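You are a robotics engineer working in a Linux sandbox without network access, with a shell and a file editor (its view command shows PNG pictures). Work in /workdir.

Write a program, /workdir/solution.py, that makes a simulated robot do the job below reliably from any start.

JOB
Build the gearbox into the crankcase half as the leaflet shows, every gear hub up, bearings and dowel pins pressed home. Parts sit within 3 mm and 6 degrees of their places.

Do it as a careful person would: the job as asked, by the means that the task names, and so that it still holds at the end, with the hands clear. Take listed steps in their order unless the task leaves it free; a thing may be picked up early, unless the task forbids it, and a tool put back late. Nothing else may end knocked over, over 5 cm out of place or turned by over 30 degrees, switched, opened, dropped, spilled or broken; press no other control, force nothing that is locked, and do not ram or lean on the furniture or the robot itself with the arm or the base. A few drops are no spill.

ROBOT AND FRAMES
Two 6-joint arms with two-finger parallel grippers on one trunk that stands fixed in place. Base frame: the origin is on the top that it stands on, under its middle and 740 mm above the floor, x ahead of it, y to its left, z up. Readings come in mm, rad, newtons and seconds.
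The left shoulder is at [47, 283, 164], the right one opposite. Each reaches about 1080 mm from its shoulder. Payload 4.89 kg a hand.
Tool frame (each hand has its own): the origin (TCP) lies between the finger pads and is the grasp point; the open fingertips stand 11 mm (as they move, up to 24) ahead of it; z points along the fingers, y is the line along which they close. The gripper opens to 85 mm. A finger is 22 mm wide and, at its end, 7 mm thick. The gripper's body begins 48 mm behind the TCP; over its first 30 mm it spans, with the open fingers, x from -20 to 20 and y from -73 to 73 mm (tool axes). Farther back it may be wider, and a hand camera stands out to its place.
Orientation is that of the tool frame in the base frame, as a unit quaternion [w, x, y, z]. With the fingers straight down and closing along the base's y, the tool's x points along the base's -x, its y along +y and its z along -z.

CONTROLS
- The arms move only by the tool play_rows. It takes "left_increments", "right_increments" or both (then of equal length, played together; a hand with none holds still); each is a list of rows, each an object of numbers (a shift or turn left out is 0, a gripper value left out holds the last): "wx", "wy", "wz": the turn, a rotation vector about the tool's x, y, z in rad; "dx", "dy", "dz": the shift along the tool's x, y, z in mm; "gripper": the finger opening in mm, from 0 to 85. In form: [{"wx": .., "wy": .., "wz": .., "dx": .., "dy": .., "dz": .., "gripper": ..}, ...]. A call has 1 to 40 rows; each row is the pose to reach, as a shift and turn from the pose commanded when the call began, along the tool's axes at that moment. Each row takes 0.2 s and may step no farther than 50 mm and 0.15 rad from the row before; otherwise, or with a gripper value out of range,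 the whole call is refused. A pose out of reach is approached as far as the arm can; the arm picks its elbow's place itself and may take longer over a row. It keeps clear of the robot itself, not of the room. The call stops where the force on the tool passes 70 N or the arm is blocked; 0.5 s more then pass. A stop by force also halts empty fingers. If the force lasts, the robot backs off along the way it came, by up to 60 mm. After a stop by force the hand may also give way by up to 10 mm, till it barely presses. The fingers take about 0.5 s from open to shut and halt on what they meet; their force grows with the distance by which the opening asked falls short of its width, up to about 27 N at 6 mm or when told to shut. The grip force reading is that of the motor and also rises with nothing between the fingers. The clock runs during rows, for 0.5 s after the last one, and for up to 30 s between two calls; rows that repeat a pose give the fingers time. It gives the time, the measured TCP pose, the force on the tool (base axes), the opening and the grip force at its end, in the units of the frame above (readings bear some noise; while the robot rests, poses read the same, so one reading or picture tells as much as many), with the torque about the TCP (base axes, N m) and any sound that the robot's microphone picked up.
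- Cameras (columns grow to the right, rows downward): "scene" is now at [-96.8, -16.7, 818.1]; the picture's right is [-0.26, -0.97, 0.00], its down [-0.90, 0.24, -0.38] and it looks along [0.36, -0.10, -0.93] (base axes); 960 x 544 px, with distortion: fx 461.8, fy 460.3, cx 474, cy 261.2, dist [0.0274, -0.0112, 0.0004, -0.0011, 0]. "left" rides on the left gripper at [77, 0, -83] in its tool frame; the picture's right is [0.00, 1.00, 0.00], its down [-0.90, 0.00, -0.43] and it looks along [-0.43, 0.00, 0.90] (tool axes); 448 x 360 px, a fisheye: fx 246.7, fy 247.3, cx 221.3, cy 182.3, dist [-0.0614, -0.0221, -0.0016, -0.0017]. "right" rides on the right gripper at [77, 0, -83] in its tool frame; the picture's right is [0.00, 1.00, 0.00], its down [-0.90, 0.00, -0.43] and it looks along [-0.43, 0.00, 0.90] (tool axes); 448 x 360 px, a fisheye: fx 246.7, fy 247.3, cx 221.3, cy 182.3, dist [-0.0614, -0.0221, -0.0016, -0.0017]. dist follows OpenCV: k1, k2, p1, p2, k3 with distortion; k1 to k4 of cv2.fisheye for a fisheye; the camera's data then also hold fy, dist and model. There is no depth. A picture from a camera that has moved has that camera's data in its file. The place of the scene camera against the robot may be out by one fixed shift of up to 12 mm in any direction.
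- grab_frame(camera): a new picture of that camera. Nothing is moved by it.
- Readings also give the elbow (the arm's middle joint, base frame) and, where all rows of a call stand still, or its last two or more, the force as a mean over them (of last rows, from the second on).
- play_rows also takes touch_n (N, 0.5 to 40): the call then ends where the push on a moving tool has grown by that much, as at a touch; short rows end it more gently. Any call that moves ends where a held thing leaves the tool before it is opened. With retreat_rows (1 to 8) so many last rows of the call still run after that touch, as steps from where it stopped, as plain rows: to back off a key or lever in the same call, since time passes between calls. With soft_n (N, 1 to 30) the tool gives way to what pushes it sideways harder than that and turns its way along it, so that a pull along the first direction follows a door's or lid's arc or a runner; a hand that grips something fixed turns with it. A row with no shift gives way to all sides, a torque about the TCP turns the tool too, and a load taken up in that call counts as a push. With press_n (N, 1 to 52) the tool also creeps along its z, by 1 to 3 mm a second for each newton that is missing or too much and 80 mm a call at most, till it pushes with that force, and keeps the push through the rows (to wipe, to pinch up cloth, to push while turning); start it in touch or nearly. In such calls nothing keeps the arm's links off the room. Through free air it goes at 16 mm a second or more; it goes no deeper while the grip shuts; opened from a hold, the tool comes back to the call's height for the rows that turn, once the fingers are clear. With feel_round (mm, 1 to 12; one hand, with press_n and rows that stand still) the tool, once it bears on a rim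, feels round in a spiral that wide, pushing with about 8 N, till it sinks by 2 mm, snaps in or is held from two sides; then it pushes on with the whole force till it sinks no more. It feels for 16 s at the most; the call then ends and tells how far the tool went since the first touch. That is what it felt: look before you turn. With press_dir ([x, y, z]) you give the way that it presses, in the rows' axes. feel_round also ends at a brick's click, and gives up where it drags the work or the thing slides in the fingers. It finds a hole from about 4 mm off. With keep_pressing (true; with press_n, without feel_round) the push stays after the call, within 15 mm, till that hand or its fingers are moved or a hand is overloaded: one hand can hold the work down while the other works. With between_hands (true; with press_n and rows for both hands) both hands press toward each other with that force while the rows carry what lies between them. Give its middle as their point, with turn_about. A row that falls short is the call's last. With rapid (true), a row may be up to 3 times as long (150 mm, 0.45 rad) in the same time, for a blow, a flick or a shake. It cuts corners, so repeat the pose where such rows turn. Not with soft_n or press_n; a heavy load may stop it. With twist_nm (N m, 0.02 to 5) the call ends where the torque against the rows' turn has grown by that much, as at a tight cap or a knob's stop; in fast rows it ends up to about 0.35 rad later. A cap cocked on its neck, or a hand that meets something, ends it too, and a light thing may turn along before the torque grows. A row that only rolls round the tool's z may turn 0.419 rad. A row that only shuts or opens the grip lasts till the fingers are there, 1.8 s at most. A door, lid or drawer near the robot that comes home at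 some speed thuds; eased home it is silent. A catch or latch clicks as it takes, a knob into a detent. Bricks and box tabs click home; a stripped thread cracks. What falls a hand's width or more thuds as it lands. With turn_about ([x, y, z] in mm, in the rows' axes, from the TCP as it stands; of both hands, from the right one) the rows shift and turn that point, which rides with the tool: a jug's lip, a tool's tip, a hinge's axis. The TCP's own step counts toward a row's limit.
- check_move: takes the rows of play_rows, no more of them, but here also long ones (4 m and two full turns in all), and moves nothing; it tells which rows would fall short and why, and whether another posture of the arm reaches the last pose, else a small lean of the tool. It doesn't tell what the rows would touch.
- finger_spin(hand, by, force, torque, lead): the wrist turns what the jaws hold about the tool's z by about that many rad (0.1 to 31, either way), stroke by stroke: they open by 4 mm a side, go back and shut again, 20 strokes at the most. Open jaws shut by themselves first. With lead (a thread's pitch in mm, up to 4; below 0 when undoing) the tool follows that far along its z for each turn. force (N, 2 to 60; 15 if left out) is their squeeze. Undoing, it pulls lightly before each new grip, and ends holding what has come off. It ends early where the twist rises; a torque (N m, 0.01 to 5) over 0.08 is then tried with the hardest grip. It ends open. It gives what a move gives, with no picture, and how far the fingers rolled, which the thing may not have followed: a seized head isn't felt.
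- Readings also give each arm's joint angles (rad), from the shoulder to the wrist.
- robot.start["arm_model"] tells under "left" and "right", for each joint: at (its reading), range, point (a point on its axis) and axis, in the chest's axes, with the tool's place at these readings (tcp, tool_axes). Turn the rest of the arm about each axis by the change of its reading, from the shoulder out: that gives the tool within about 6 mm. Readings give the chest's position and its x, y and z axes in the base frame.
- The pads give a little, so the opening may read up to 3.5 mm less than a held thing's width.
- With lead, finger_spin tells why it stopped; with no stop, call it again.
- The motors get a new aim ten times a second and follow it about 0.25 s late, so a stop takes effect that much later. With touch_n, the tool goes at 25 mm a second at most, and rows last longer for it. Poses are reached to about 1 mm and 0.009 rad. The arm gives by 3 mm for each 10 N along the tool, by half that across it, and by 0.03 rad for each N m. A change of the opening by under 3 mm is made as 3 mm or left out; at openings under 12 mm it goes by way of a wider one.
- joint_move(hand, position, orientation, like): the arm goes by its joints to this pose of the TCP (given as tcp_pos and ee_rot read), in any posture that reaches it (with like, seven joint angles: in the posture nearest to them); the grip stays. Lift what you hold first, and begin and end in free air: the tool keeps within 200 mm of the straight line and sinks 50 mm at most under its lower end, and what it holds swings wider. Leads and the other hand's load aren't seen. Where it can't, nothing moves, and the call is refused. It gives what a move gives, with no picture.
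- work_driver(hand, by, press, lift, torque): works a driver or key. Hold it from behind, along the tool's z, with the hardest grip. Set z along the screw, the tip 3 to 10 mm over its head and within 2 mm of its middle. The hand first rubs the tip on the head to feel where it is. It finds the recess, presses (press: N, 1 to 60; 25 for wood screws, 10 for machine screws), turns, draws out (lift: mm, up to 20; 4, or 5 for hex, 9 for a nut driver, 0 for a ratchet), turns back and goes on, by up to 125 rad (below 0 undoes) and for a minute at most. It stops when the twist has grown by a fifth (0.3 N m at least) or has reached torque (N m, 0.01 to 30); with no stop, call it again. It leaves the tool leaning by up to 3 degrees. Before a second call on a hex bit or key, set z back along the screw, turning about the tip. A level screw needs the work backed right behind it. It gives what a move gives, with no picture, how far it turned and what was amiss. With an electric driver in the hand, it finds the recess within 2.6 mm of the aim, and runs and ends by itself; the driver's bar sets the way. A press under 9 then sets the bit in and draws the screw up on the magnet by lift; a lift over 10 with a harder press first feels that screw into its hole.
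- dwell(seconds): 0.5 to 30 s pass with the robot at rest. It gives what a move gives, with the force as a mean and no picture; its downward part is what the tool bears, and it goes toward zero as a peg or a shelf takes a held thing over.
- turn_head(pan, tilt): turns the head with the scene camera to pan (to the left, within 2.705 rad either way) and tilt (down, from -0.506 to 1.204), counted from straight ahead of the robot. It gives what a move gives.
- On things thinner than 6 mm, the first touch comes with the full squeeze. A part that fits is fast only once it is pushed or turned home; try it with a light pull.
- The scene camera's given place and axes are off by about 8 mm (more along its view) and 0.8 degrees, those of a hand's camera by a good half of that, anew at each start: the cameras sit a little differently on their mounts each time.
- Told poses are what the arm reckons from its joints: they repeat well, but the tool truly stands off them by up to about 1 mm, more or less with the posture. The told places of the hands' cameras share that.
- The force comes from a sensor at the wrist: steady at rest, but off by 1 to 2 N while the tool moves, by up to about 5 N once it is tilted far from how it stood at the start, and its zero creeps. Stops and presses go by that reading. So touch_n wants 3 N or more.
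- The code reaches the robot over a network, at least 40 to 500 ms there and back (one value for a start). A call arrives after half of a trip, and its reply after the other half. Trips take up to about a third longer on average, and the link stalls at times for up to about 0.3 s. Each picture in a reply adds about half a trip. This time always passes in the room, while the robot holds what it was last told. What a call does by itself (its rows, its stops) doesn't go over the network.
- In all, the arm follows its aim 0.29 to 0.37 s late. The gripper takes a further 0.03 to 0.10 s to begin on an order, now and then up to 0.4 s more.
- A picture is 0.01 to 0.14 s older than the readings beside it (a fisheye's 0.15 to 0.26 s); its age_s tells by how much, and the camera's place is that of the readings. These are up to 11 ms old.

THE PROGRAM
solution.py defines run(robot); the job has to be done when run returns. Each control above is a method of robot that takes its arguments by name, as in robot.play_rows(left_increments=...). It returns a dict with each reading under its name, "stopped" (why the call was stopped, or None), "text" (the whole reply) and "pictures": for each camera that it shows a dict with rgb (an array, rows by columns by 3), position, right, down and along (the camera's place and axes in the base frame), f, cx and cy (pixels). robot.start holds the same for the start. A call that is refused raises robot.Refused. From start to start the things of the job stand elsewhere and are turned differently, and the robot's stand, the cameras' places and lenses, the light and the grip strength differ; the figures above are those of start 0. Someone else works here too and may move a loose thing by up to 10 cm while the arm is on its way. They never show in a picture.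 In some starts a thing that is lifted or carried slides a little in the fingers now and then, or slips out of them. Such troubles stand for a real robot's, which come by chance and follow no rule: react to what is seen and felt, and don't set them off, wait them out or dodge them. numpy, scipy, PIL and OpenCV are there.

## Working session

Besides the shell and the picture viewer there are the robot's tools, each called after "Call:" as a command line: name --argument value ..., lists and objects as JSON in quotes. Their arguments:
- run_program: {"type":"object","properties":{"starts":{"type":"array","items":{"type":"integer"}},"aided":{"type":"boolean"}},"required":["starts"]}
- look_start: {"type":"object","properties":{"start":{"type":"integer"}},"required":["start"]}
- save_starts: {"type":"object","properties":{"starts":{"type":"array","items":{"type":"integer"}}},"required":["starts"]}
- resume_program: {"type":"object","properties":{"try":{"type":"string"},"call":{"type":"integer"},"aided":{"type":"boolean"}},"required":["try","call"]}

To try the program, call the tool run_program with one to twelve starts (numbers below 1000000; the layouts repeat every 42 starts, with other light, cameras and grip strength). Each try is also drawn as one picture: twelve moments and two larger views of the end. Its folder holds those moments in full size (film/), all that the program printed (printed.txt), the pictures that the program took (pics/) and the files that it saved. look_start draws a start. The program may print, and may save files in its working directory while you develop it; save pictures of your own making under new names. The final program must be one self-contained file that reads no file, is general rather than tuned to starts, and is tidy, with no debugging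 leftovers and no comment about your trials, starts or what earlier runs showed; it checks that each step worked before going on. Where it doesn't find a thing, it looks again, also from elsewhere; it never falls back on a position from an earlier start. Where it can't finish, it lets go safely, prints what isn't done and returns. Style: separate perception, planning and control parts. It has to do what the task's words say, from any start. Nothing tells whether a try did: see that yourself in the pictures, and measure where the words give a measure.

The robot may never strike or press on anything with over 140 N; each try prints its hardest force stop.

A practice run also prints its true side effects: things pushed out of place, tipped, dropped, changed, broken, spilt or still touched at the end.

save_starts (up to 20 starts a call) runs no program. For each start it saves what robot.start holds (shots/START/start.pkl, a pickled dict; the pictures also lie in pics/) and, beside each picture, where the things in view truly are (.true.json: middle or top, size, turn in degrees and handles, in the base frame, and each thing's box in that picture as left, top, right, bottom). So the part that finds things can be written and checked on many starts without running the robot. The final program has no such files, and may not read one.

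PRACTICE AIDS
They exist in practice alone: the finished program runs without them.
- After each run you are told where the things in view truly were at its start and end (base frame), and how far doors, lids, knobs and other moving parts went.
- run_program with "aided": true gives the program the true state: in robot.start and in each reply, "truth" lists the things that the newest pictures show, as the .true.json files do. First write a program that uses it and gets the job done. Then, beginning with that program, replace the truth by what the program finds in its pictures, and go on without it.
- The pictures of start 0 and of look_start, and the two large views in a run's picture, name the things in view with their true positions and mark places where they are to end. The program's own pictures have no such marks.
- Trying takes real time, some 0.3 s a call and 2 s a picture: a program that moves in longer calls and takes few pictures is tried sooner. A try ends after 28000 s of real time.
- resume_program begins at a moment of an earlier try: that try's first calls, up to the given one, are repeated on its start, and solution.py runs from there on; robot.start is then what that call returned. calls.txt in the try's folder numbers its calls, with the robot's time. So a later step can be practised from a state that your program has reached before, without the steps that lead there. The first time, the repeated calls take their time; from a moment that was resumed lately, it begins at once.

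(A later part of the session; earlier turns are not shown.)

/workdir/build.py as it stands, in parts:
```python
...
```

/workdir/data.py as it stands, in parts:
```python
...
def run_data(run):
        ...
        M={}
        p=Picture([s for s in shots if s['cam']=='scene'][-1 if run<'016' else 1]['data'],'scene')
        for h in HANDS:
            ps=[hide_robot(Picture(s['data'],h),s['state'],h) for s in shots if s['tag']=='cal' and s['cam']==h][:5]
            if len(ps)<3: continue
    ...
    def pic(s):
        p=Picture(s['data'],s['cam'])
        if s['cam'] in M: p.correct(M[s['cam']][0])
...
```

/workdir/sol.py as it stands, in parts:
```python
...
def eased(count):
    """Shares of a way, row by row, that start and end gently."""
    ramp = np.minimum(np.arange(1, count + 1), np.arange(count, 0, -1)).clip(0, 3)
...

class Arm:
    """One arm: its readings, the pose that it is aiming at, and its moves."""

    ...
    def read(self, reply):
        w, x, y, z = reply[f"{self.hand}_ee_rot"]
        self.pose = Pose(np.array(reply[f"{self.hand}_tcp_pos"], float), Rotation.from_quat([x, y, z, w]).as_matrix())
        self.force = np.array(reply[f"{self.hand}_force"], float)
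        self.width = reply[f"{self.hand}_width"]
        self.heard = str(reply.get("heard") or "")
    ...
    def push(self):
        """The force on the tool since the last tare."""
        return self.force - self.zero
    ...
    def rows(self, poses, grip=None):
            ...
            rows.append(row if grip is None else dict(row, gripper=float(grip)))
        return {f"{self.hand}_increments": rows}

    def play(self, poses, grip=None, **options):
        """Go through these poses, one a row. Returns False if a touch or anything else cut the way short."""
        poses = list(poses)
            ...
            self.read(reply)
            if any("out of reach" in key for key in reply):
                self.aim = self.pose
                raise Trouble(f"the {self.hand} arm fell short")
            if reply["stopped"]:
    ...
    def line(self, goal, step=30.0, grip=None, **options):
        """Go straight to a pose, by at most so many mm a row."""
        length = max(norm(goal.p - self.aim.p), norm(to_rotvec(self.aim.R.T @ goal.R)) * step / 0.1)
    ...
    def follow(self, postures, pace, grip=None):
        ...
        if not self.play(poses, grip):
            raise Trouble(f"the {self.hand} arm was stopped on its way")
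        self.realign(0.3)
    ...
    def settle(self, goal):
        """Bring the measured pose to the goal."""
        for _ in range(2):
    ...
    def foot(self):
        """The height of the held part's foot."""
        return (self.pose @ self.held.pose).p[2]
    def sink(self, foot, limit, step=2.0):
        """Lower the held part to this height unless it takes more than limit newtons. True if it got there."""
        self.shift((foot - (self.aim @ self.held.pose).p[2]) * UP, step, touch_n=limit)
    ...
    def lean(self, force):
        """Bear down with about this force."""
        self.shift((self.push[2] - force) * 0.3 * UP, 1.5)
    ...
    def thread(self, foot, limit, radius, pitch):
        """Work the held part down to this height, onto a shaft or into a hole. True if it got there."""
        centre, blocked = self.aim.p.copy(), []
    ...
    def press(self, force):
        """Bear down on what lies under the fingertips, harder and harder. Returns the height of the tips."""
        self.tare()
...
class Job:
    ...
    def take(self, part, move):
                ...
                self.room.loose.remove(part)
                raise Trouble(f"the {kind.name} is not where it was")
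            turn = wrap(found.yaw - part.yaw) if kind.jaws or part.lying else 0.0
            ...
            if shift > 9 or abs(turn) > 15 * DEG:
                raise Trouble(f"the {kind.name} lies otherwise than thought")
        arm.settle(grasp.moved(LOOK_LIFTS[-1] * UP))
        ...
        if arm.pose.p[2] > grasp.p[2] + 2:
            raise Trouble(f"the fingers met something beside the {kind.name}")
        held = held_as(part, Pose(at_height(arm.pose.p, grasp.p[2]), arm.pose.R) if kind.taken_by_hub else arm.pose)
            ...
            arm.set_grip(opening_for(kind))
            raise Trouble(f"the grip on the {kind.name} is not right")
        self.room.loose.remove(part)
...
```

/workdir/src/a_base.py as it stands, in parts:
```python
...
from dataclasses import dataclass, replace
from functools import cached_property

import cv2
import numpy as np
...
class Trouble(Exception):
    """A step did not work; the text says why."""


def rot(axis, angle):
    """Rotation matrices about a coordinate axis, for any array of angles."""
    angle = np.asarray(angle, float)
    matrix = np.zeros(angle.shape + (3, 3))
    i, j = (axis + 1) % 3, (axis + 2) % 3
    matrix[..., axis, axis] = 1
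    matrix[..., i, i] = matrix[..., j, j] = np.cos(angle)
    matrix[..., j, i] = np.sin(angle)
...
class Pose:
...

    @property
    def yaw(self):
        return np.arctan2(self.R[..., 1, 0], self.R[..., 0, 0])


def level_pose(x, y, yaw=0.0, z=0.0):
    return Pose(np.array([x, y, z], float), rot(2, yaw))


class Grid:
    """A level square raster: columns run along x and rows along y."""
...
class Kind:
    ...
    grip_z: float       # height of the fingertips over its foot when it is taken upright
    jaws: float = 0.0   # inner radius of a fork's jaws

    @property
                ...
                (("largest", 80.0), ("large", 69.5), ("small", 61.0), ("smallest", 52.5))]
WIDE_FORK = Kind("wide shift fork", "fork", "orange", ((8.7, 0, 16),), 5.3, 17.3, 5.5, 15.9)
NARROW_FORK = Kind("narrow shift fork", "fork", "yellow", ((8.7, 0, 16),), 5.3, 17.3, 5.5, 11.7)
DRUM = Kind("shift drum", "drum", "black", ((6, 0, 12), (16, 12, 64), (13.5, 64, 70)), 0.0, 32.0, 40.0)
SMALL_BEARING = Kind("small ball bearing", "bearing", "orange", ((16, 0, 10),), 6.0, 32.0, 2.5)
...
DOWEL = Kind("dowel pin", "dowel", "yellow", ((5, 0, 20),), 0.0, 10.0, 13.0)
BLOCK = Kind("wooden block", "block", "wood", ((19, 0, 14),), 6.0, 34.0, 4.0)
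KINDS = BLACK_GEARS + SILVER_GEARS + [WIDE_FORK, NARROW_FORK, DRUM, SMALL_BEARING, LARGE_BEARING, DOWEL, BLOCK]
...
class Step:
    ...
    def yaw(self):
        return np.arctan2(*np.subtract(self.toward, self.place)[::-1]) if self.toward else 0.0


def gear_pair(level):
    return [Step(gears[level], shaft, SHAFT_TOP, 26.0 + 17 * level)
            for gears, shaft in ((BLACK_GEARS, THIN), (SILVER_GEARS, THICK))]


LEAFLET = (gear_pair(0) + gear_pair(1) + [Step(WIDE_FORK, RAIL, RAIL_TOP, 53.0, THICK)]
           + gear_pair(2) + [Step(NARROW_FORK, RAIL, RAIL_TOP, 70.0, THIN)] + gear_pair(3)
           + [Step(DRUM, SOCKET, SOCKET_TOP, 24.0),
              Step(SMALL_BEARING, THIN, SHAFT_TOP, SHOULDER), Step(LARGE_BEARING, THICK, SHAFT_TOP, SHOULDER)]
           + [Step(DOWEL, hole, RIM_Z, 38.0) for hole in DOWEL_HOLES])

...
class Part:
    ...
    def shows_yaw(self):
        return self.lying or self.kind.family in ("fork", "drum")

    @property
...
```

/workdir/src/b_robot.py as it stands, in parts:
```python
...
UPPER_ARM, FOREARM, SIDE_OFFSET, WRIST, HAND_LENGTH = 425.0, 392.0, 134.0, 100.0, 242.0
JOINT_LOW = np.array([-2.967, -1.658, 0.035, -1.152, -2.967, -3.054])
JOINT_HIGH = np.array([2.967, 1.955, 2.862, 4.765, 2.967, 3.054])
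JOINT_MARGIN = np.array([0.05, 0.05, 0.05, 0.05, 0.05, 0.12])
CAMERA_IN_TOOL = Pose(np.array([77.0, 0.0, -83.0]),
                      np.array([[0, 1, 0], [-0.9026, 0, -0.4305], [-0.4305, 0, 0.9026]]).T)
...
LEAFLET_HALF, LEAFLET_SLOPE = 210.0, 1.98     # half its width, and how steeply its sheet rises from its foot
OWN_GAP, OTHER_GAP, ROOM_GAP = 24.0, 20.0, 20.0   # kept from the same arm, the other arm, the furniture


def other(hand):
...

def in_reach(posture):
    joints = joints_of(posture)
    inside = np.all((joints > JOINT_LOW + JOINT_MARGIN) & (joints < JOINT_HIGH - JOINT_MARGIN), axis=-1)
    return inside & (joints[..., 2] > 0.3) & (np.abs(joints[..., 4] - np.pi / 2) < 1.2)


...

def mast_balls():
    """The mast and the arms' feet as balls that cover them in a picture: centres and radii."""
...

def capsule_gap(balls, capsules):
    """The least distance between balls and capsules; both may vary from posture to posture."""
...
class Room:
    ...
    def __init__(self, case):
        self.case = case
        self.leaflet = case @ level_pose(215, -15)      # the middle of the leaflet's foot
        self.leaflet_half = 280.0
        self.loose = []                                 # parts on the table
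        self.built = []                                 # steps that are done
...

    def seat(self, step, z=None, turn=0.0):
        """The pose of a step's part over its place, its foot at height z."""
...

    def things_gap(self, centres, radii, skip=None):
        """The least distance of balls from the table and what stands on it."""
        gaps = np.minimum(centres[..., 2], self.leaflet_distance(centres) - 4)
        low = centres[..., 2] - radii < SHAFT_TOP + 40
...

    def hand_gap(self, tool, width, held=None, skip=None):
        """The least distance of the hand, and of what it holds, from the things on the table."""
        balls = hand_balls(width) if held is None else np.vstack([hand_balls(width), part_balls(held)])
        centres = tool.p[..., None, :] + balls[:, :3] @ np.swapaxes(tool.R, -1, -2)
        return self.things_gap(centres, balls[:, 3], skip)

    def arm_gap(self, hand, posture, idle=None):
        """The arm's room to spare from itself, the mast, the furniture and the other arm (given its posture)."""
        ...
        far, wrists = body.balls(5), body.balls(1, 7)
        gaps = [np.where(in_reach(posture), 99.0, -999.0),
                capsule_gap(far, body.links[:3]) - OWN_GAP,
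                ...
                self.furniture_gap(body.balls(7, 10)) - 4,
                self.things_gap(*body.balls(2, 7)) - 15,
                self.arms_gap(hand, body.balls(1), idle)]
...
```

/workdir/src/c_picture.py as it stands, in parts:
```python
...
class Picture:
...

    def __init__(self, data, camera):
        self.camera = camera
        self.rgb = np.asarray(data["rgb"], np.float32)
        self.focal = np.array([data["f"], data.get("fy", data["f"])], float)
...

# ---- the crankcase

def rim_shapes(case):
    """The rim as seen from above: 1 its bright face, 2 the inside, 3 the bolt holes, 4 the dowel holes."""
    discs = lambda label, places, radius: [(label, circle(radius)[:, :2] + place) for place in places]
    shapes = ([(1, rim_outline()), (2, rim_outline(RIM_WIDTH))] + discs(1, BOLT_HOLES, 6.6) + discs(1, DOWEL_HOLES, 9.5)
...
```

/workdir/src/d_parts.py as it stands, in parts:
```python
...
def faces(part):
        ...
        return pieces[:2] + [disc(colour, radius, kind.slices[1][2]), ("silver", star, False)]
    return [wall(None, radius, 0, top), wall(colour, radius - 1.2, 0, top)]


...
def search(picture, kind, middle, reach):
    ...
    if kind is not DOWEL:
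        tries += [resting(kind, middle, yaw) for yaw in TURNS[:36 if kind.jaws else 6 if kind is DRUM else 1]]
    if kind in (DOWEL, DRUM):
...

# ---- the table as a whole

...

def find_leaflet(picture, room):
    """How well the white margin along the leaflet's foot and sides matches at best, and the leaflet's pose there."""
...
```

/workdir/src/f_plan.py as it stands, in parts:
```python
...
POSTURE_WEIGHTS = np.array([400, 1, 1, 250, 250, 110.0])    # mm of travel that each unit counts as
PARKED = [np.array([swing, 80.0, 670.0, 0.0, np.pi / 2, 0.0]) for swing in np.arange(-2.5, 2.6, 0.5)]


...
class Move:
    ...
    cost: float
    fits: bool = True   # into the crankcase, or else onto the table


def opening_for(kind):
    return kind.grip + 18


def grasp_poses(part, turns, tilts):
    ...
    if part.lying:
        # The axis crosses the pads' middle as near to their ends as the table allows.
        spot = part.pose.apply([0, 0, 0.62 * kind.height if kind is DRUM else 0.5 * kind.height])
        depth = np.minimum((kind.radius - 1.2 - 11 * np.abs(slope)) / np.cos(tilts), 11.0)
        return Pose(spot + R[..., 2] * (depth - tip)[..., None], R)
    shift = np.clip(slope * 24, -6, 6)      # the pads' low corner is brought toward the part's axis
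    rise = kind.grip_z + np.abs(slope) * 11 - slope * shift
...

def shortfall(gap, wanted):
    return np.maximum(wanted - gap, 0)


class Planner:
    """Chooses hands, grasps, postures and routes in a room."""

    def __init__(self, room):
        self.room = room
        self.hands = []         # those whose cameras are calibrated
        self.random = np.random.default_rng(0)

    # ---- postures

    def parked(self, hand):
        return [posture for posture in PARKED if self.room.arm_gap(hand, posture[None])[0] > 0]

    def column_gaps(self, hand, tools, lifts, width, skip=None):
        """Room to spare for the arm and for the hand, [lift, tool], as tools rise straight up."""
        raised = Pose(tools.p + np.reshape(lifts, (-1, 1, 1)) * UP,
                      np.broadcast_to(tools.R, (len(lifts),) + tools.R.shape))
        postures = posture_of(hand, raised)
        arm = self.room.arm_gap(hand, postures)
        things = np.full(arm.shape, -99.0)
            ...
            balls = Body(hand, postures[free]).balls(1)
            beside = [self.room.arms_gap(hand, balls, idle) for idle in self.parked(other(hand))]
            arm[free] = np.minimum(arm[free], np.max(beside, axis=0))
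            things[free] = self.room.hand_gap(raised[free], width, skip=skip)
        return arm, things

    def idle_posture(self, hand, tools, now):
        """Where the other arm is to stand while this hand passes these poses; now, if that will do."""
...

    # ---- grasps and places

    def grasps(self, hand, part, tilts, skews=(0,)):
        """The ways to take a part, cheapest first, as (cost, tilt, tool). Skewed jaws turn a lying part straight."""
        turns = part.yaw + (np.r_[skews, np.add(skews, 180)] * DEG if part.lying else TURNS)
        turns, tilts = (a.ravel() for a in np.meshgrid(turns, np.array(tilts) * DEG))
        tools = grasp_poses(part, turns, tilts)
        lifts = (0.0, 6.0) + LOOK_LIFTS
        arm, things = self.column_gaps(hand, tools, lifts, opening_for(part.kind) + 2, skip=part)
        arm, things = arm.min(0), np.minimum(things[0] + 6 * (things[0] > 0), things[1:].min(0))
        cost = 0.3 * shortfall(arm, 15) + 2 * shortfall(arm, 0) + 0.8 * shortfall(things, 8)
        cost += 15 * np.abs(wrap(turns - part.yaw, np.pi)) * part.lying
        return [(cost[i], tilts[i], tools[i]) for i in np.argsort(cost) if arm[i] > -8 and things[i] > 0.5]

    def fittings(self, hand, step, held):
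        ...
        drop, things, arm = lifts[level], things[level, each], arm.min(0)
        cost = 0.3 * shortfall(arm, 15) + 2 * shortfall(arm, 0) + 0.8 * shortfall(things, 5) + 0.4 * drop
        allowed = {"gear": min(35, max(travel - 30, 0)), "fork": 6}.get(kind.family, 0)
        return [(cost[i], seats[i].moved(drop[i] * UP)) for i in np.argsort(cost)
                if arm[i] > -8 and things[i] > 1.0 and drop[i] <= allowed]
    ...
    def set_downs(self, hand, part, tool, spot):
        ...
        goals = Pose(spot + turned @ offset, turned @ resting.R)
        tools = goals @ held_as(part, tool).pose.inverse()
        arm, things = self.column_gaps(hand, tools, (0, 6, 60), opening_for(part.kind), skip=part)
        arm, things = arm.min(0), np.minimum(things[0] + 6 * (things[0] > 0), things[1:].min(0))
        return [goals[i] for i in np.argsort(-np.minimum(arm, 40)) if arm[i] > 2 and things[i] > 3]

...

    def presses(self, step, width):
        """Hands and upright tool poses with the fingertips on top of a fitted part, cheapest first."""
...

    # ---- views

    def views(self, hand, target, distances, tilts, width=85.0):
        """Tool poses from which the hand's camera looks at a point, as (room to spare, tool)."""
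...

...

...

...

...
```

```bash
cd /workdir && cp -r src src_v016 && python - <<'E'
def sub(f,a,b,n=1):
    s=open(f).read(); assert s.count(a)>=1,(f,a); assert n==0 or s.count(a)==n,(f,a,s.count(a)); open(f,'w').write(s.replace(a,b))
f='src/a_base.py'
sub(f,'''    """A step did not work; the text says why."""
''','''    """A step did not work; the text says why."""


class Slipped(Trouble):
    """The held part has left the fingers."""


class Elsewhere(Trouble):
    """A part does not lie as the plan took it to."""
''')
sub(f,'''    jaws: float = 0.0   # inner radius of a fork's jaws
''','''    period: int = 0     # degrees of turn after which it looks the same; 0 if it is round
    jaws: float = 0.0   # inner radius of a fork's jaws
''')
sub(f,'17.3, 5.5, 15.9)','17.3, 5.5, 360, 15.9)')
sub(f,'17.3, 5.5, 11.7)','17.3, 5.5, 360, 11.7)')
sub(f,'0.0, 32.0, 40.0)','0.0, 32.0, 40.0, 60)')
sub(f,'"block", "wood", ((19, 0, 14),), 6.0, 34.0, 4.0)','"block", "orange", ((22, 0, 14),), 6.0, 34.0, 4.0, 90)')
sub(f,'''           + [Step(DRUM, SOCKET, SOCKET_TOP, 24.0),
              Step(SMALL_BEARING, THIN, SHAFT_TOP, SHOULDER), Step(LARGE_BEARING, THICK, SHAFT_TOP, SHOULDER)]
           + [Step(DOWEL, hole, RIM_Z, 38.0) for hole in DOWEL_HOLES])''','''           + [Step(DRUM, SOCKET, SOCKET_TOP, 23.0),
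              Step(SMALL_BEARING, THIN, SHAFT_TOP, 95.0), Step(LARGE_BEARING, THICK, SHAFT_TOP, 95.0)]
           + [Step(DOWEL, hole, RIM_Z, 40.0) for hole in DOWEL_HOLES])''')
sub(f,'''        return np.arctan2(*np.subtract(self.toward, self.place)[::-1]) if self.toward else 0.0
''','''        return np.arctan2(*np.subtract(self.toward, self.place)[::-1]) if self.toward else 0.0

    @property
    def top(self):
        return self.seat + self.kind.height

    @property
    def pressed(self):
        return self.kind.family in ("bearing", "dowel")
''')
sub(f,'''        return self.lying or self.kind.family in ("fork", "drum")
''','''        return self.lying or self.kind.period > 0

    @property
    def sure(self):
        return self.pixel < 2.0 and self.score > (0.68 if self.kind.family in ("gear", "dowel") else 0.45)
''')
f='src/b_robot.py'
sub(f,'''def in_reach(posture):
    joints = joints_of(posture)
    inside = np.all((joints > JOINT_LOW + JOINT_MARGIN) & (joints < JOINT_HIGH - JOINT_MARGIN), axis=-1)
    return inside & (joints[..., 2] > 0.3) & (np.abs(joints[..., 4] - np.pi / 2) < 1.2)
''','''def reach_gap(posture):
    """Ample where the joints are within their ranges; else below zero, the more so the farther out they are."""
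    joints = joints_of(posture)
    spare = np.minimum(joints - JOINT_LOW, JOINT_HIGH - joints).min(-1)
    return np.where(spare > 0, 99.0, 200 * spare - 20)
''')
sub(f,'''JOINT_LOW = np.array([-2.967, -1.658, 0.035, -1.152, -2.967, -3.054])
JOINT_HIGH = np.array([2.967, 1.955, 2.862, 4.765, 2.967, 3.054])
JOINT_MARGIN = np.array([0.05, 0.05, 0.05, 0.05, 0.05, 0.12])
''','''JOINT_LOW = np.array([-2.917, -1.608, 0.3, -1.102, 0.37, -2.934])      # short of the stops and of stretched postures
JOINT_HIGH = np.array([2.917, 1.905, 2.812, 4.715, 2.77, 2.934])
''')
sub(f,"gaps = [np.where(in_reach(posture), 99.0, -999.0),","gaps = [reach_gap(posture),")
sub(f,'''        self.leaflet = case @ level_pose(215, -15)      # the middle of the leaflet's foot
        self.leaflet_half = 280.0
''','''        self.leaflet_from_case = level_pose(215, -15)   # until it is found, it counts as wide and near
        self.leaflet_half = 280.0
''')
sub(f,'''    def seat(self, step, z=None, turn=0.0):''','''    @property
    def leaflet(self):
        """The pose of the middle of the leaflet's foot."""
        return self.case @ self.leaflet_from_case

    def safe_height(self, point):
        """The height from which a hand over this point is free to go its way."""
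        return SHAFT_TOP + 10 if norm(at_height(point - self.case.p, 0)) < 75 else TRAVEL_FLOOR + 3

    def seat(self, step, z=None, turn=0.0):''')
sub(f,'''OWN_GAP, OTHER_GAP, ROOM_GAP = 24.0, 20.0, 20.0   # kept from the same arm, the other arm, the furniture
''','''OWN_GAP, OTHER_GAP, ROOM_GAP = 24.0, 20.0, 20.0   # kept from the same arm, the other arm, the furniture
TRAVEL_FLOOR = 72.0                           # hands travel above the tallest loose part, wherever it may stand
''')
sub(f,'''def capsule_gap(balls, capsules):''','''def hand_and_load(tool, width, held=None):
    """The gripper and what it holds as balls in the room: centres and radii."""
    balls = hand_balls(width) if held is None else np.vstack([hand_balls(width), part_balls(held)])
    return tool.p[..., None, :] + balls[:, :3] @ np.swapaxes(tool.R, -1, -2), balls[:, 3]


def lowest(balls):
    centres, radii = balls
    return (centres[..., 2] - radii).min(-1)


def capsule_gap(balls, capsules):''')
sub(f,'''    def hand_gap(self, tool, width, held=None, skip=None):
        """The least distance of the hand, and of what it holds, from the things on the table."""
        balls = hand_balls(width) if held is None else np.vstack([hand_balls(width), part_balls(held)])
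        centres = tool.p[..., None, :] + balls[:, :3] @ np.swapaxes(tool.R, -1, -2)
        return self.things_gap(centres, balls[:, 3], skip)

''','')
sub(f,'''    def things_gap(self, centres, radii, skip=None):
        """The least distance of balls from the table and what stands on it."""
''','''    def things_gap(self, balls, skip=None):
        """The least distance of balls from the table and what stands on it."""
        centres, radii = balls
''')
sub(f,"self.things_gap(*body.balls(2, 7)) - 15","self.things_gap(body.balls(2, 7)) - 15")

f='src/d_parts.py'
sub(f,'''    return [wall(None, radius, 0, top), wall(colour, radius - 1.2, 0, top)]
''','''    if kind is BLOCK:
        square = circle(kind.grip / np.sqrt(2), 4) @ rot(2, np.pi / 4)
        return [(None, np.vstack([square, square + top * UP]), True), (colour, square + top * UP, False),
                disc(None, kind.bore, top)]
    return [wall(None, radius, 0, top), wall(colour, radius - 1.2, 0, top)]
''')
sub(f,"for yaw in TURNS[:36 if kind.jaws else 6 if kind is DRUM else 1]]","for yaw in TURNS[:max(kind.period // 10, 1)]]")
s=open(f).read()
i=s.index('# ---- the table as a whole'); j=s.index('def find_leaflet')
s=s[:i]+'''def recognise(picture, part, reach):
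    """The part as a close picture shows it near where it is thought to lie; None if it is not there."""
    kind = part.kind
    found = search(picture, kind, part.middle, reach)
    rivals = [search(picture, rival, found.middle, 5.0) for rival in KINDS
              if rival is not kind and rival.colour == kind.colour and rival.family in (kind.family, "block")]
    if found.score < max([0.4] + [rival.score for rival in rivals]):
        return None
    found = replace(sharpen(picture, found), score=found.score)
    return turned(found, np.pi) if kind is DOWEL and np.cos(found.yaw - part.yaw) < 0 else found


# ---- the table as a whole

def open_table(picture, room, grid, coarsest=3.6, covered=()):
    """The cells of a grid that a picture shows finely enough, hidden by neither robot, crankcase nor leaflet."""
    hulls = [cv2.convexHull(picture.onto_level(solid, grid.z)[:, :2].astype(np.float32))[:, 0] for solid in room.solids()]
    hulls += [picture.onto_level(circle(radius + 5, 16) + [x, y, z], grid.z)[:, :2]
              for part in covered for x, y, radius, top in part.columns() for z in np.linspace(0, top, 3)]
    hidden = grid.paint([(1, np.clip(hull, -3e4, 3e4)) for hull in hulls], 1)[0] > 0
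    points = grid.points()
    return picture.sees(points) & (picture.pixel_size(points) < coarsest) & ~hidden & room.on_table(points)


def sightings(picture, room, kinds, known, coarsest):
    """Everything in a picture, beside the known parts, that may be a part of these kinds."""
    grid = room.table_grid(2.0)
    points, allowed, found = grid.points(), open_table(picture, room, grid, coarsest, known), []
    for colour in sorted({kind.colour for kind in kinds}):
        patches = blur(picture.sample(picture.colours[colour], points) * allowed, 1.5 / grid.step) > 0.35
        for *corner, width, height, cells in cv2.connectedComponentsWithStats(patches.astype(np.uint8))[2][1:]:
            middle = grid.place(*(np.add(corner, (width / 2, height / 2)) - 0.5))
            size = max(width, height) * grid.step
            for kind in kinds:
                span = 2 * kind.radius + 45 * bool(kind.jaws)
                if kind.colour == colour and cells * grid.step ** 2 > 3 * span and 0.6 * span < size < 200:
                    found.append(search(picture, kind, middle, max(size - span, 0) / 2 + 8))
    return [part for part in found if part.score > 0.3]


def in_plain_view(picture, room, part):
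    grid = Grid(part.middle, part.kind.radius + 20 * bool(part.kind.jaws), 4.0, 8.0)
    return open_table(picture, room, grid).mean() > 0.7


def overlap(one, another):
    """How deep two parts would reach into each other."""
    return max(a[2] + b[2] - np.hypot(a[0] - b[0], a[1] - b[1]) for a in one.columns() for b in another.columns())


def judged(pictures, room, part):
    """A part checked in the pictures that show its place best: the sharpest match, with their mean score."""
    finest = sorted(pictures, key=lambda picture: picture.pixel_size(part.middle))
    views = [picture for picture in finest if picture.pixel_size(part.middle) < max(1.2 * part.pixel, 1.5)
             and in_plain_view(picture, room, part)][:3]
    views = [follow_up(picture, part, 7.0 if part.pixel < 1.8 else 20.0, 8 * DEG) for picture in views] or [part]
    score = np.average([view.score for view in views], weights=[view.pixel ** -2 for view in views])
    return replace(max(views, key=lambda view: view.score ** 2 / view.pixel), score=score)


def likeliest(parts, kinds, known):
    """The known parts and the best of the others, one for each entry of kinds at most and no two in one place."""
    chosen = list(known)
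    for part in sorted(parts, key=lambda part: -part.score - 0.25 * bool(part.kind.jaws)):
        if (part.score > 0.33 and kinds.count(part.kind) > sum(each.kind is part.kind for each in chosen)
                and all(overlap(part, each) < 7 for each in chosen)):
            chosen.append(part)
    return chosen


def take_stock(pictures, room, kinds, known=()):
    """The loose parts, brought up to date with these pictures; the known ones are kept as they are."""
    parts = likeliest([judged(pictures, room, part) for part in room.loose if part not in known], kinds, known)
    for coarsest in (1.6, 3.6):
        for picture in pictures:
            sure = [part for part in parts if part.sure or part in known]
            wanted = [kind for kind in KINDS if kinds.count(kind) > sum(part.kind is kind for part in sure)]
            if wanted:
                seen = [judged(pictures, room, part) for part in sightings(picture, room, wanted, sure, coarsest)]
                parts = likeliest(parts + seen, kinds, known)
    return parts


'''+s[j:]
open(f,'w').write(s)
E
python build.py && cat > t10.py <<'E'
from data import *
import time,sys
np.set_printoptions(suppress=True,linewidth=200,precision=1)
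WANT=[s.kind for s in LEAFLET]+[BLOCK]
for run in sys.argv[1:] or RUNS:
    shots,M,pic=run_data(run)
    if not M: continue
    room=Room(list(M.values())[0][1])
    sc=[s for s in shots if s['cam']=='scene' and s['tag']=='scene'][:1]
    ps=[pic(s) for s in sc+[s for s in shots if s['tag']=='cal' and s['cam'] in M][:10]]
    truth={0:Part(BLOCK,room.case@level_pose(195,165))}
    for s in shots[:14]:
        for t in s['truth'] or []:
            if t['name'] in K: truth[(t['name'],tuple(np.round(np.array(t['centre'][:2])/20)))]=part_of(t)
            if 'leaflet' in t['name']: L=level_pose(*t['centre'][:2],(t['yaw']+90)*DEG)@level_pose(-96,0)
    t0=time.time()
    if sc:
        s_,c=find_rim(ps[0],room.case.p,40,[room.case.yaw],1.0); ps[0].pose=ps[0].pose.moved(room.case.p-c.p)
        ls,lp=find_leaflet(ps[0],room)
        print(run,'scene shift',room.case.p-c.p,round(s_,2),'leaflet',round(ls,2),(L.inverse()@lp).p,round((L.inverse()@lp).yaw/DEG,1),round(time.time()-t0,1))
        room.leaflet_from_case,room.leaflet_half=room.case.inverse()@lp,218
    for sub in (ps[::-1],):
        t0=time.time(); found=take_stock(sub,room,WANT); out=[]
        for f in found:
            e=min([norm(t.middle-f.middle) for t in truth.values() if t.kind is f.kind]+[999])
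            out.append(f"{''.join(w[:2] for w in f.kind.name.replace('smallest','XS').replace('largest','XL').split()[:2])}{'' if f.sure else '?'}:{f.score:.2f}/{f.pixel:.1f}/{e:.0f}"+('!!!' if e>20 else ''))
        print('   ',len(found),round(time.time()-t0,1),' '.join(out))
E
python t10.py
```

```text
013_start1 scene shift [2.8 6.1 0. ] 0.28 leaflet 0.47 [-5.1 -8.4  0. ] 0.3 0.5
    15 8.4 nash:0.71/1.0/1 wish:0.69/1.2/3 labl:0.92/1.2/2 smbl:0.90/1.0/2 dopi:0.85/1.0/3 lasi:0.84/1.1/2 XLbl?:0.83/2.0/2 XSbl:0.78/1.8/2 wobl:0.77/1.4/9 smsi?:0.75/2.1/4 XLsi?:0.74/2.3/3 XSsi:0.72/1.4/1 laba:0.70/0.9/1 shdr:0.58/1.3/2 smba:0.54/1.3/1
014_start8 scene shift [-13.2  -5.2   0. ] 0.45 leaflet 0.77 [ 7.1 -6.3  0. ] 0.0 0.3
    16 13.9 wish:0.71/1.0/1 labl:0.90/0.9/2 XLbl:0.89/1.4/2 lasi:0.84/1.2/1 XSbl:0.83/1.4/1 nash:0.57/1.1/2 smsi?:0.81/2.1/11 XSsi:0.81/1.3/3 XLsi?:0.78/2.5/10 smbl?:0.72/2.5/2 dopi:0.69/1.7/2 wobl:0.66/1.3/9 dopi?:0.62/2.3/4 laba:0.50/1.7/3 shdr:0.50/1.3/29!!! smba:0.49/1.6/1
015_start16 scene shift [7.6 6.1 0. ] 0.78 leaflet 0.85 [-0.3 -2.   0. ] -0.3 0.3
    16 17.2 nash:0.69/1.1/1 labl:0.92/1.1/1 smbl:0.91/1.4/1 XLbl:0.87/1.4/2 XSsi:0.84/1.0/1 wish?:0.59/2.6/4 lasi:0.83/1.5/2 wobl:0.76/1.3/10 XSbl?:0.72/2.6/2 dopi:0.72/1.3/2 laba:0.65/1.1/0 XLsi?:0.63/2.7/4 smsi?:0.53/2.2/4 smba:0.49/1.7/2 dopi?:0.47/2.0/3 shdr?:0.44/3.2/203!!!
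015_start23 scene shift [11.2  5.4  0. ] 0.63 leaflet 0.89 [-1.9  3.4  0. ] 0.6 0.3
    16 13.1 wish:0.70/1.0/1 labl:0.92/1.0/1 smbl:0.90/1.2/1 XSbl:0.89/1.1/1 nash:0.64/2.0/1 XLbl:0.88/1.3/1 lasi:0.79/1.6/3 XLsi?:0.79/2.3/5 XSsi:0.78/1.1/2 smsi:0.77/2.0/5 wobl:0.74/1.3/11 dopi:0.70/2.0/3 laba:0.67/1.2/1 dopi?:0.63/2.2/3 shdr:0.58/0.8/1 smba?:0.40/2.9/9
015_start31 scene shift [-7.  12.3  0. ] 0.78 leaflet 0.84 [ 3.6 -2.2  0. ] 0.1 0.3
    15 9.3 wish:0.71/1.0/2 nash:0.70/1.3/1 XSbl:0.94/0.9/0 labl:0.92/1.2/1 XLbl:0.86/1.8/3 lasi:0.82/1.0/2 smbl?:0.80/2.0/3 wobl:0.79/1.3/10 XSsi:0.77/1.6/1 XLsi?:0.74/2.9/6 smsi:0.69/1.8/5 smba:0.60/1.2/2 dopi?:0.59/2.4/0 dopi?:0.52/3.3/4 laba?:0.36/2.6/1
016_start16 scene shift [7.6 6.  0. ] 0.79 leaflet 0.85 [-0.2 -1.7  0. ] -0.5 0.4
    16 19.6 nash:0.68/1.0/2 labl:0.92/1.0/0 smbl:0.90/1.4/1 XLbl:0.87/1.4/1 XSsi:0.84/1.0/1 lasi:0.82/1.5/2 wish?:0.57/2.6/3 wobl:0.75/1.3/10 XSbl?:0.73/2.6/1 dopi:0.73/1.3/2 laba:0.65/1.1/1 XLsi?:0.63/2.7/4 smsi?:0.54/2.2/4 smba:0.49/1.7/1 shdr?:0.48/2.7/3 dopi?:0.46/2.0/1
016_start2 scene shift [ 8.2 10.5  0. ] 0.68 leaflet 0.86 [-3.8  2.3  0. ] -0.0 0.4
    16 13.7 XSbl:0.93/1.0/1 XLbl:0.88/1.5/1 wish:0.61/1.6/2 smbl?:0.82/2.7/5 lasi?:0.80/2.4/5 wobl:0.76/1.4/9 nash:0.49/1.2/3 smsi:0.73/1.8/1 dopi:0.72/1.0/1 XSsi?:0.71/2.2/5 XLsi?:0.69/2.6/2 labl?:0.69/3.1/5 dopi?:0.54/1.6/3 laba:0.54/1.2/1 shdr:0.50/1.0/1 smba?:0.45/1.7/4
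016_start23 scene shift [11.2  5.4  0. ] 0.62 leaflet 0.89 [-1.9  3.7  0. ] 0.5 0.3
    16 9.5 wish:0.71/1.0/1 labl:0.93/1.0/1 smbl:0.90/1.2/1 XSbl:0.89/1.1/1 XLbl:0.88/1.3/0 nash:0.61/2.0/1 lasi:0.79/1.6/2 XSsi:0.77/1.1/2 smsi:0.77/2.0/5 XLsi?:0.73/2.3/5 wobl:0.73/1.4/10 dopi:0.69/2.0/2 laba:0.68/1.2/1 dopi?:0.64/2.2/3 shdr:0.60/0.8/1 smba?:0.39/2.9/8
016_start31 scene shift [-7.1 12.3  0. ] 0.78 leaflet 0.83 [ 3.5 -2.4  0. ] 0.3 0.3
    15 8.2 wish:0.71/1.0/2 nash:0.70/1.3/0 XSbl:0.94/0.9/0 labl:0.91/1.2/1 lasi:0.83/1.0/2 smbl?:0.81/2.0/3 wobl:0.80/1.3/10 XSsi:0.77/1.6/0 XLsi?:0.75/2.4/3 smsi:0.68/1.8/5 XLbl:0.68/1.6/7 dopi?:0.60/2.4/1 smba:0.60/1.2/2 dopi?:0.52/3.3/4 laba?:0.35/2.6/1
016_start36 scene shift [  5.4 -18.1   0. ] 0.81 leaflet 0.78 [2.5 4.4 0. ] 0.2 0.3
    16 8.5 wish:0.68/1.2/2 labl:0.92/1.1/1 nash:0.67/1.0/3 XLbl:0.91/1.2/1 lasi:0.81/1.1/2 XLsi?:0.81/2.4/1 smbl?:0.80/2.3/8 XSbl:0.79/1.0/1 wobl:0.78/1.3/12 XSsi:0.76/1.4/3 dopi:0.71/1.4/3 dopi?:0.63/2.0/3 smba:0.63/1.0/2 smsi?:0.51/1.7/3 shdr:0.46/1.0/1 laba:0.46/1.7/3
016_start9 scene shift [ 9.9 -0.4  0. ] 0.66 leaflet 0.59 [-1.7  2.6  0. ] -0.2 0.3
    16 19.3 labl:0.93/1.1/1 smbl:0.92/1.0/2 nash:0.66/0.9/2 XLbl:0.90/1.0/2 wish:0.62/1.5/5 lasi:0.84/1.1/2 XSsi:0.82/0.9/2 smsi:0.80/1.2/1 wobl:0.79/1.3/9 XLsi:0.77/1.7/1 XSbl?:0.71/2.8/2 dopi?:0.61/2.6/4 dopi?:0.59/1.9/3 smba:0.57/1.3/2 shdr?:0.48/3.1/2 laba?:0.40/1.8/1
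```

```bash
cd /workdir && python - <<'E'
def sub(f,a,b,n=1):
    s=open(f).read(); assert s.count(a)>=1,(f,a); assert n==0 or s.count(a)==n,(f,a,s.count(a)); open(f,'w').write(s.replace(a,b))
f='src/a_base.py'
sub(f,'''        return self.pixel < 2.0 and self.score > (0.68 if self.kind.family in ("gear", "dowel") else 0.45)
''','''        """Whether it was seen well enough to leave no doubt; from afar, a standing drum looks like a lying one."""
        return (self.pixel < (1.2 if self.kind is DRUM else 2.0)
                and self.score > (0.68 if self.kind.family in ("gear", "dowel") else 0.45))
''')
f='src/f_plan.py'
sub(f,'''PARKED = [np.array([swing, 80.0, 670.0, 0.0, np.pi / 2, 0.0]) for swing in np.arange(-2.5, 2.6, 0.5)]
''','''FOLDED = np.array([0.0, 80.0, 670.0, 0.0, np.pi / 2, 0.0])      # the hand drawn up and in, clear of all else
TABLE_GAP = 1.2                 # between the fingertips and the table where a lying part is taken
DOWEL_BITE = 6.5                # so much of a dowel's end lies between the pads at the least
''')
sub(f,'''        # The axis crosses the pads' middle as near to their ends as the table allows.
        spot = part.pose.apply([0, 0, 0.62 * kind.height if kind is DRUM else 0.5 * kind.height])
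        depth = np.minimum((kind.radius - 1.2 - 11 * np.abs(slope)) / np.cos(tilts), 11.0)
        return Pose(spot + R[..., 2] * (depth - tip)[..., None], R)
''','''        # The pads reach as far past the axis as the table allows; leaning, they leave a dowel's far end free.
        spot = part.pose.apply([0, 0, 0.62 * kind.height if kind is DRUM else 0.5 * kind.height])
        depth = np.minimum((kind.radius - TABLE_GAP - 11 * np.abs(slope)) / np.cos(tilts), 11.0)
        ahead = np.maximum(DOWEL_BITE - kind.height / 2 - depth / (np.abs(slope) + 1e-9), 0) * (kind is DOWEL)
        spot = spot + R[..., 2] * [1, 1, 0] * (ahead / (np.abs(slope) + 1e-9))[..., None]
        return Pose(spot + R[..., 2] * (depth - tip)[..., None], R)
''')
sub(f,'''def shortfall(gap, wanted):
    return np.maximum(wanted - gap, 0)
''','''def shortfall(gap, wanted):
    return np.maximum(wanted - gap, 0)


def tightness(arm, things, wanted=8):
    """The cost of a pose that leaves the arm and the hand these gaps."""
    return 0.3 * shortfall(arm, 15) + 2 * shortfall(arm, 0) + 0.8 * shortfall(things, wanted)


def travel_between(start, goal):
    return norm((goal - start) * POSTURE_WEIGHTS)
''')
sub(f,'''        self.random = np.random.default_rng(0)

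    # ---- postures

    def parked(self, hand):
        return [posture for posture in PARKED if self.room.arm_gap(hand, posture[None])[0] > 0]
''','''        self.random = np.random.default_rng(0)
        self.parked = {hand: self.parking_places(hand) for hand in HANDS}

    # ---- postures

    def parking_places(self, hand):
        """The folded arm, swung as far to either side as it can go."""
        places = [FOLDED]
        for swings in (np.arange(-0.5, -2.6, -0.5), (0.5, 1.0)):
            postures = [np.r_[swing, FOLDED[1:]] for swing in swings]
            places += takewhile(lambda posture: self.room.arm_gap(hand, posture[None])[0] > 0, postures)
        return places
''')
sub(f,"for idle in self.parked(other(hand))]","for idle in self.parked[other(hand)]]")
sub(f,"things[free] = self.room.hand_gap(raised[free], width, skip=skip)","things[free] = self.room.things_gap(hand_and_load(raised[free], width), skip)")
s=open(f).read()
i=s.index('    def idle_posture('); j=s.index('    # ---- grasps and places')
s=s[:i]+'''    def idle_postures(self, hand, tools, now):
        """Where the other arm may stand while this hand passes these poses, the handiest first."""
        balls = Body(hand, np.array([posture_of(hand, tool) for tool in tools])).balls(1)
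        gap = lambda idle: self.room.arms_gap(hand, balls, idle).min()
        choices = sorted(self.parked[other(hand)], key=lambda idle: 5 * abs(idle[0] - now[0]) - min(gap(idle), 60))
        return [now] * bool(gap(now) >= min(max(map(gap, choices)) - 1, 30)) + choices[:3]

    def way_up(self, hand, tool, width, held):
        """How far the tool is to rise to be free, as far as the arm can follow."""
        wanted = self.room.safe_height(tool.p) - lowest(hand_and_load(tool, width, held))
        lifts = np.linspace(0, max(wanted, 0), 16)
        arm = self.room.arm_gap(hand, posture_of(hand, Pose(tool.p + lifts[:, None] * UP, np.array([tool.R] * 16))))
        return lifts[np.cumprod(arm > min(arm[0] - 5, -12)).sum() - 1]

'''+s[j:]
open(f,'w').write(s)
sub(f,'''        turns = part.yaw + (np.r_[skews, np.add(skews, 180)] * DEG if part.lying else TURNS)
        turns, tilts = (a.ravel() for a in np.meshgrid(turns, np.array(tilts) * DEG))
        tools = grasp_poses(part, turns, tilts)
        lifts = (0.0, 6.0) + LOOK_LIFTS
        arm, things = self.column_gaps(hand, tools, lifts, opening_for(part.kind) + 2, skip=part)
        arm, things = arm.min(0), np.minimum(things[0] + 6 * (things[0] > 0), things[1:].min(0))
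        cost = 0.3 * shortfall(arm, 15) + 2 * shortfall(arm, 0) + 0.8 * shortfall(things, 8)
        cost += 15 * np.abs(wrap(turns - part.yaw, np.pi)) * part.lying
        return [(cost[i], tilts[i], tools[i]) for i in np.argsort(cost) if arm[i] > -8 and things[i] > 0.5]
''','''        turns = np.r_[skews, np.add(skews, 180)] * DEG if part.lying else TURNS
        turns, tilts = (a.ravel() for a in np.meshgrid(turns, np.array(tilts) * DEG))
        tools = grasp_poses(part, part.yaw + turns, tilts)
        arm, things = self.grasp_gaps(hand, part, tools)
        askew = np.abs(wrap(turns, np.pi))
        cost = tightness(arm, things) + 15 * askew * part.lying + 5 * (askew > 0.01) * bool(part.kind.jaws)
        return [(cost[i], tilts[i], tools[i]) for i in np.argsort(cost) if arm[i] > -8 and things[i] > 0.5]
''')
sub(f,'''    def grasps(self, hand, part, tilts, skews=(0,)):''','''    def grasp_gaps(self, hand, part, tools):
        """Room to spare for the arm and for the open hand on their way down to these poses round a part."""
        arm, things = self.column_gaps(hand, tools, (0.0, 6.0) + LOOK_LIFTS, opening_for(part.kind) + 2, skip=part)
        return arm.min(0), np.minimum(things[0] + 6 * (things[0] > 0), things[1:].min(0))

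    def grasps(self, hand, part, tilts, skews=(0,)):''')
sub(f,'''        cost = 0.3 * shortfall(arm, 15) + 2 * shortfall(arm, 0) + 0.8 * shortfall(things, 5) + 0.4 * drop
        allowed = {"gear": min(35, max(travel - 30, 0)), "fork": 6}.get(kind.family, 0)
''','''        cost = tightness(arm, things, 5) + 0.4 * drop
        allowed = {"gear": min(35, max(travel - 30, 0)), "dowel": 3.5}.get(kind.family, 0)
''')
sub(f,'''        tools = goals @ held_as(part, tool).pose.inverse()
        arm, things = self.column_gaps(hand, tools, (0, 6, 60), opening_for(part.kind), skip=part)
        arm, things = arm.min(0), np.minimum(things[0] + 6 * (things[0] > 0), things[1:].min(0))
''','''        arm, things = self.grasp_gaps(hand, part, goals @ held_as(part, tool).pose.inverse())
''')
s=open(f).read()
i=s.index('    def presses('); j=s.index('    # ---- views')
s=s[:i]+'''    def presses(self, step, width, hand, now):
        """Hands and upright tool poses with the fingertips on top of a fitted part; those near this pose come first."""
        top = self.room.seat(step, step.top + fingertip(width)).p
        tools = Pose(np.array([top] * len(TURNS)), rot(2, TURNS + (now @ Pose(0 * UP, DOWN)).yaw) @ DOWN)
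        found = []
        for each in self.hands:
            arm, things = self.column_gaps(each, tools, (1.5, 15.0, 40.0), width)
            arm, things = arm.min(0), things.min(0)
            cost = tightness(arm, things, 4) + 3 * np.abs(wrap(TURNS)) + 5 * (TURNS > 0) + 20 * (each != hand)
            found += [(cost[i], each, tools[i]) for i in np.flatnonzero((arm > -8) & (things > 0.5))]
        return [choice[1:] for choice in sorted(found, key=lambda choice: choice[0])]

'''+s[j:]
i=s.index('    def views('); j=s.index('    def views_round(')
s=s[:i]+'''    def views(self, hand, target, distances, tilts):
        """Tool poses from which the hand's camera looks down at a point."""
        turns, tilts, distances = (a.ravel() for a in np.meshgrid(TURNS, np.array(tilts) * DEG, distances))
        R = rot(2, turns) @ rot(1, tilts) @ DOWN
        along = R @ CAMERA_IN_TOOL.R[:, 2]
        tools = Pose(target - along * distances[:, None] - R @ CAMERA_IN_TOOL.p, R)
        arm, things = self.column_gaps(hand, tools, (0.0,), 85.0)
        high = lowest(hand_and_load(tools, 85.0)) > TRAVEL_FLOOR
        return [tools[i] for i in np.flatnonzero((arm[0] > 2) & (things[0] > 22) & high & (along[:, 2] < -0.65))]

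    def views_of_table(self, target, postures):
        """Hands and tool poses with a free line of sight to a spot on the table, the best first."""
        found = []
        for hand in self.hands:
            for tool in self.views(hand, target, np.array([235.0, 320.0]), range(-60, 61, 15)):
                eye, posture = (tool @ CAMERA_IN_TOOL).p, posture_of(hand, tool)
                sight = (np.linspace(eye, target, 9)[2:-1], np.full(6, 12.0))
                fixed = min(capsule_gap(sight, list(MAST) + Body(hand, posture).links[:5]),
                            self.room.arms_gap(hand, sight, None), box_distance(sight[0], *MAST_PLATE).min() - 12,
                            self.room.leaflet_distance(sight[0]).min() - 12)
                cost = (shortfall(fixed, 30) * 8 + norm(eye - target) + norm(eye[:2] - target[:2])
                        + 0.05 * travel_between(postures[hand], posture))
                found.append((cost, hand, tool))
        return [choice[1:] for choice in sorted(found, key=lambda choice: choice[0])]

'''+s[j:]
open(f,'w').write(s)
sub(f,"tools = [tool for _, tool in self.views(hand, target, np.array(distances, float), tilts)]","tools = self.views(hand, target, np.array(distances, float), tilts)")
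sub(f,'''            things = self.room.hand_gap(Body(hand, postures).tool, width, held)
            return np.stack([self.room.arm_gap(hand, postures, idle), things - 12], -1)
''','''            balls = hand_and_load(Body(hand, postures).tool, width, held)
            return np.stack([self.room.arm_gap(hand, postures, idle), self.room.things_gap(balls) - 12,
                             lowest(balls) - TRAVEL_FLOOR], -1)
''')
sub(f,"near = np.clip(1.5 - norm((postures[:, None] - ends) * POSTURE_WEIGHTS) / 100, 0, 1)","near = np.clip(1.5 - travel_between(postures[:, None], ends) / 100, 0, 1)")
sub(f,'''            count = int(norm((b - a) * POSTURE_WEIGHTS) / 10) + 2
            return free(np.linspace(a, b, count)).all()''','''            return free(np.linspace(a, b, int(travel_between(a, b) / 10) + 2)).all()''')
sub(f,"lengths = norm((nodes[:, None] - nodes) * POSTURE_WEIGHTS) + 40","lengths = travel_between(nodes[:, None], nodes) + 40")
sub('src/a_base.py',"from functools import cached_property\n","from functools import cached_property\nfrom itertools import takewhile\n")
E
cat > src/g_control.py <<'E'


# ======================================================================================
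# Control
# ======================================================================================

ROW_KEYS = ("dx", "dy", "dz", "wx", "wy", "wz")
GIVE = np.array([0.15, 0.15, 0.3])      # mm that the arm bends for each newton, along the tool's axes


def eased(count):
    """Shares of a way, row by row, that start and end gently."""
    speeds = np.minimum(np.arange(1, count + 1), np.arange(count, 0, -1)).clip(0, 3)
    return np.cumsum(speeds) / speeds.sum()


class Arm:
    """One arm: its readings, the pose that it is aiming at, and its moves."""

    def __init__(self, robot, hand):
        self.robot, self.hand = robot, hand
        self.mount = np.zeros(6)        # its camera's error
        self.held = None                # the part in its fingers, in the tool's frame
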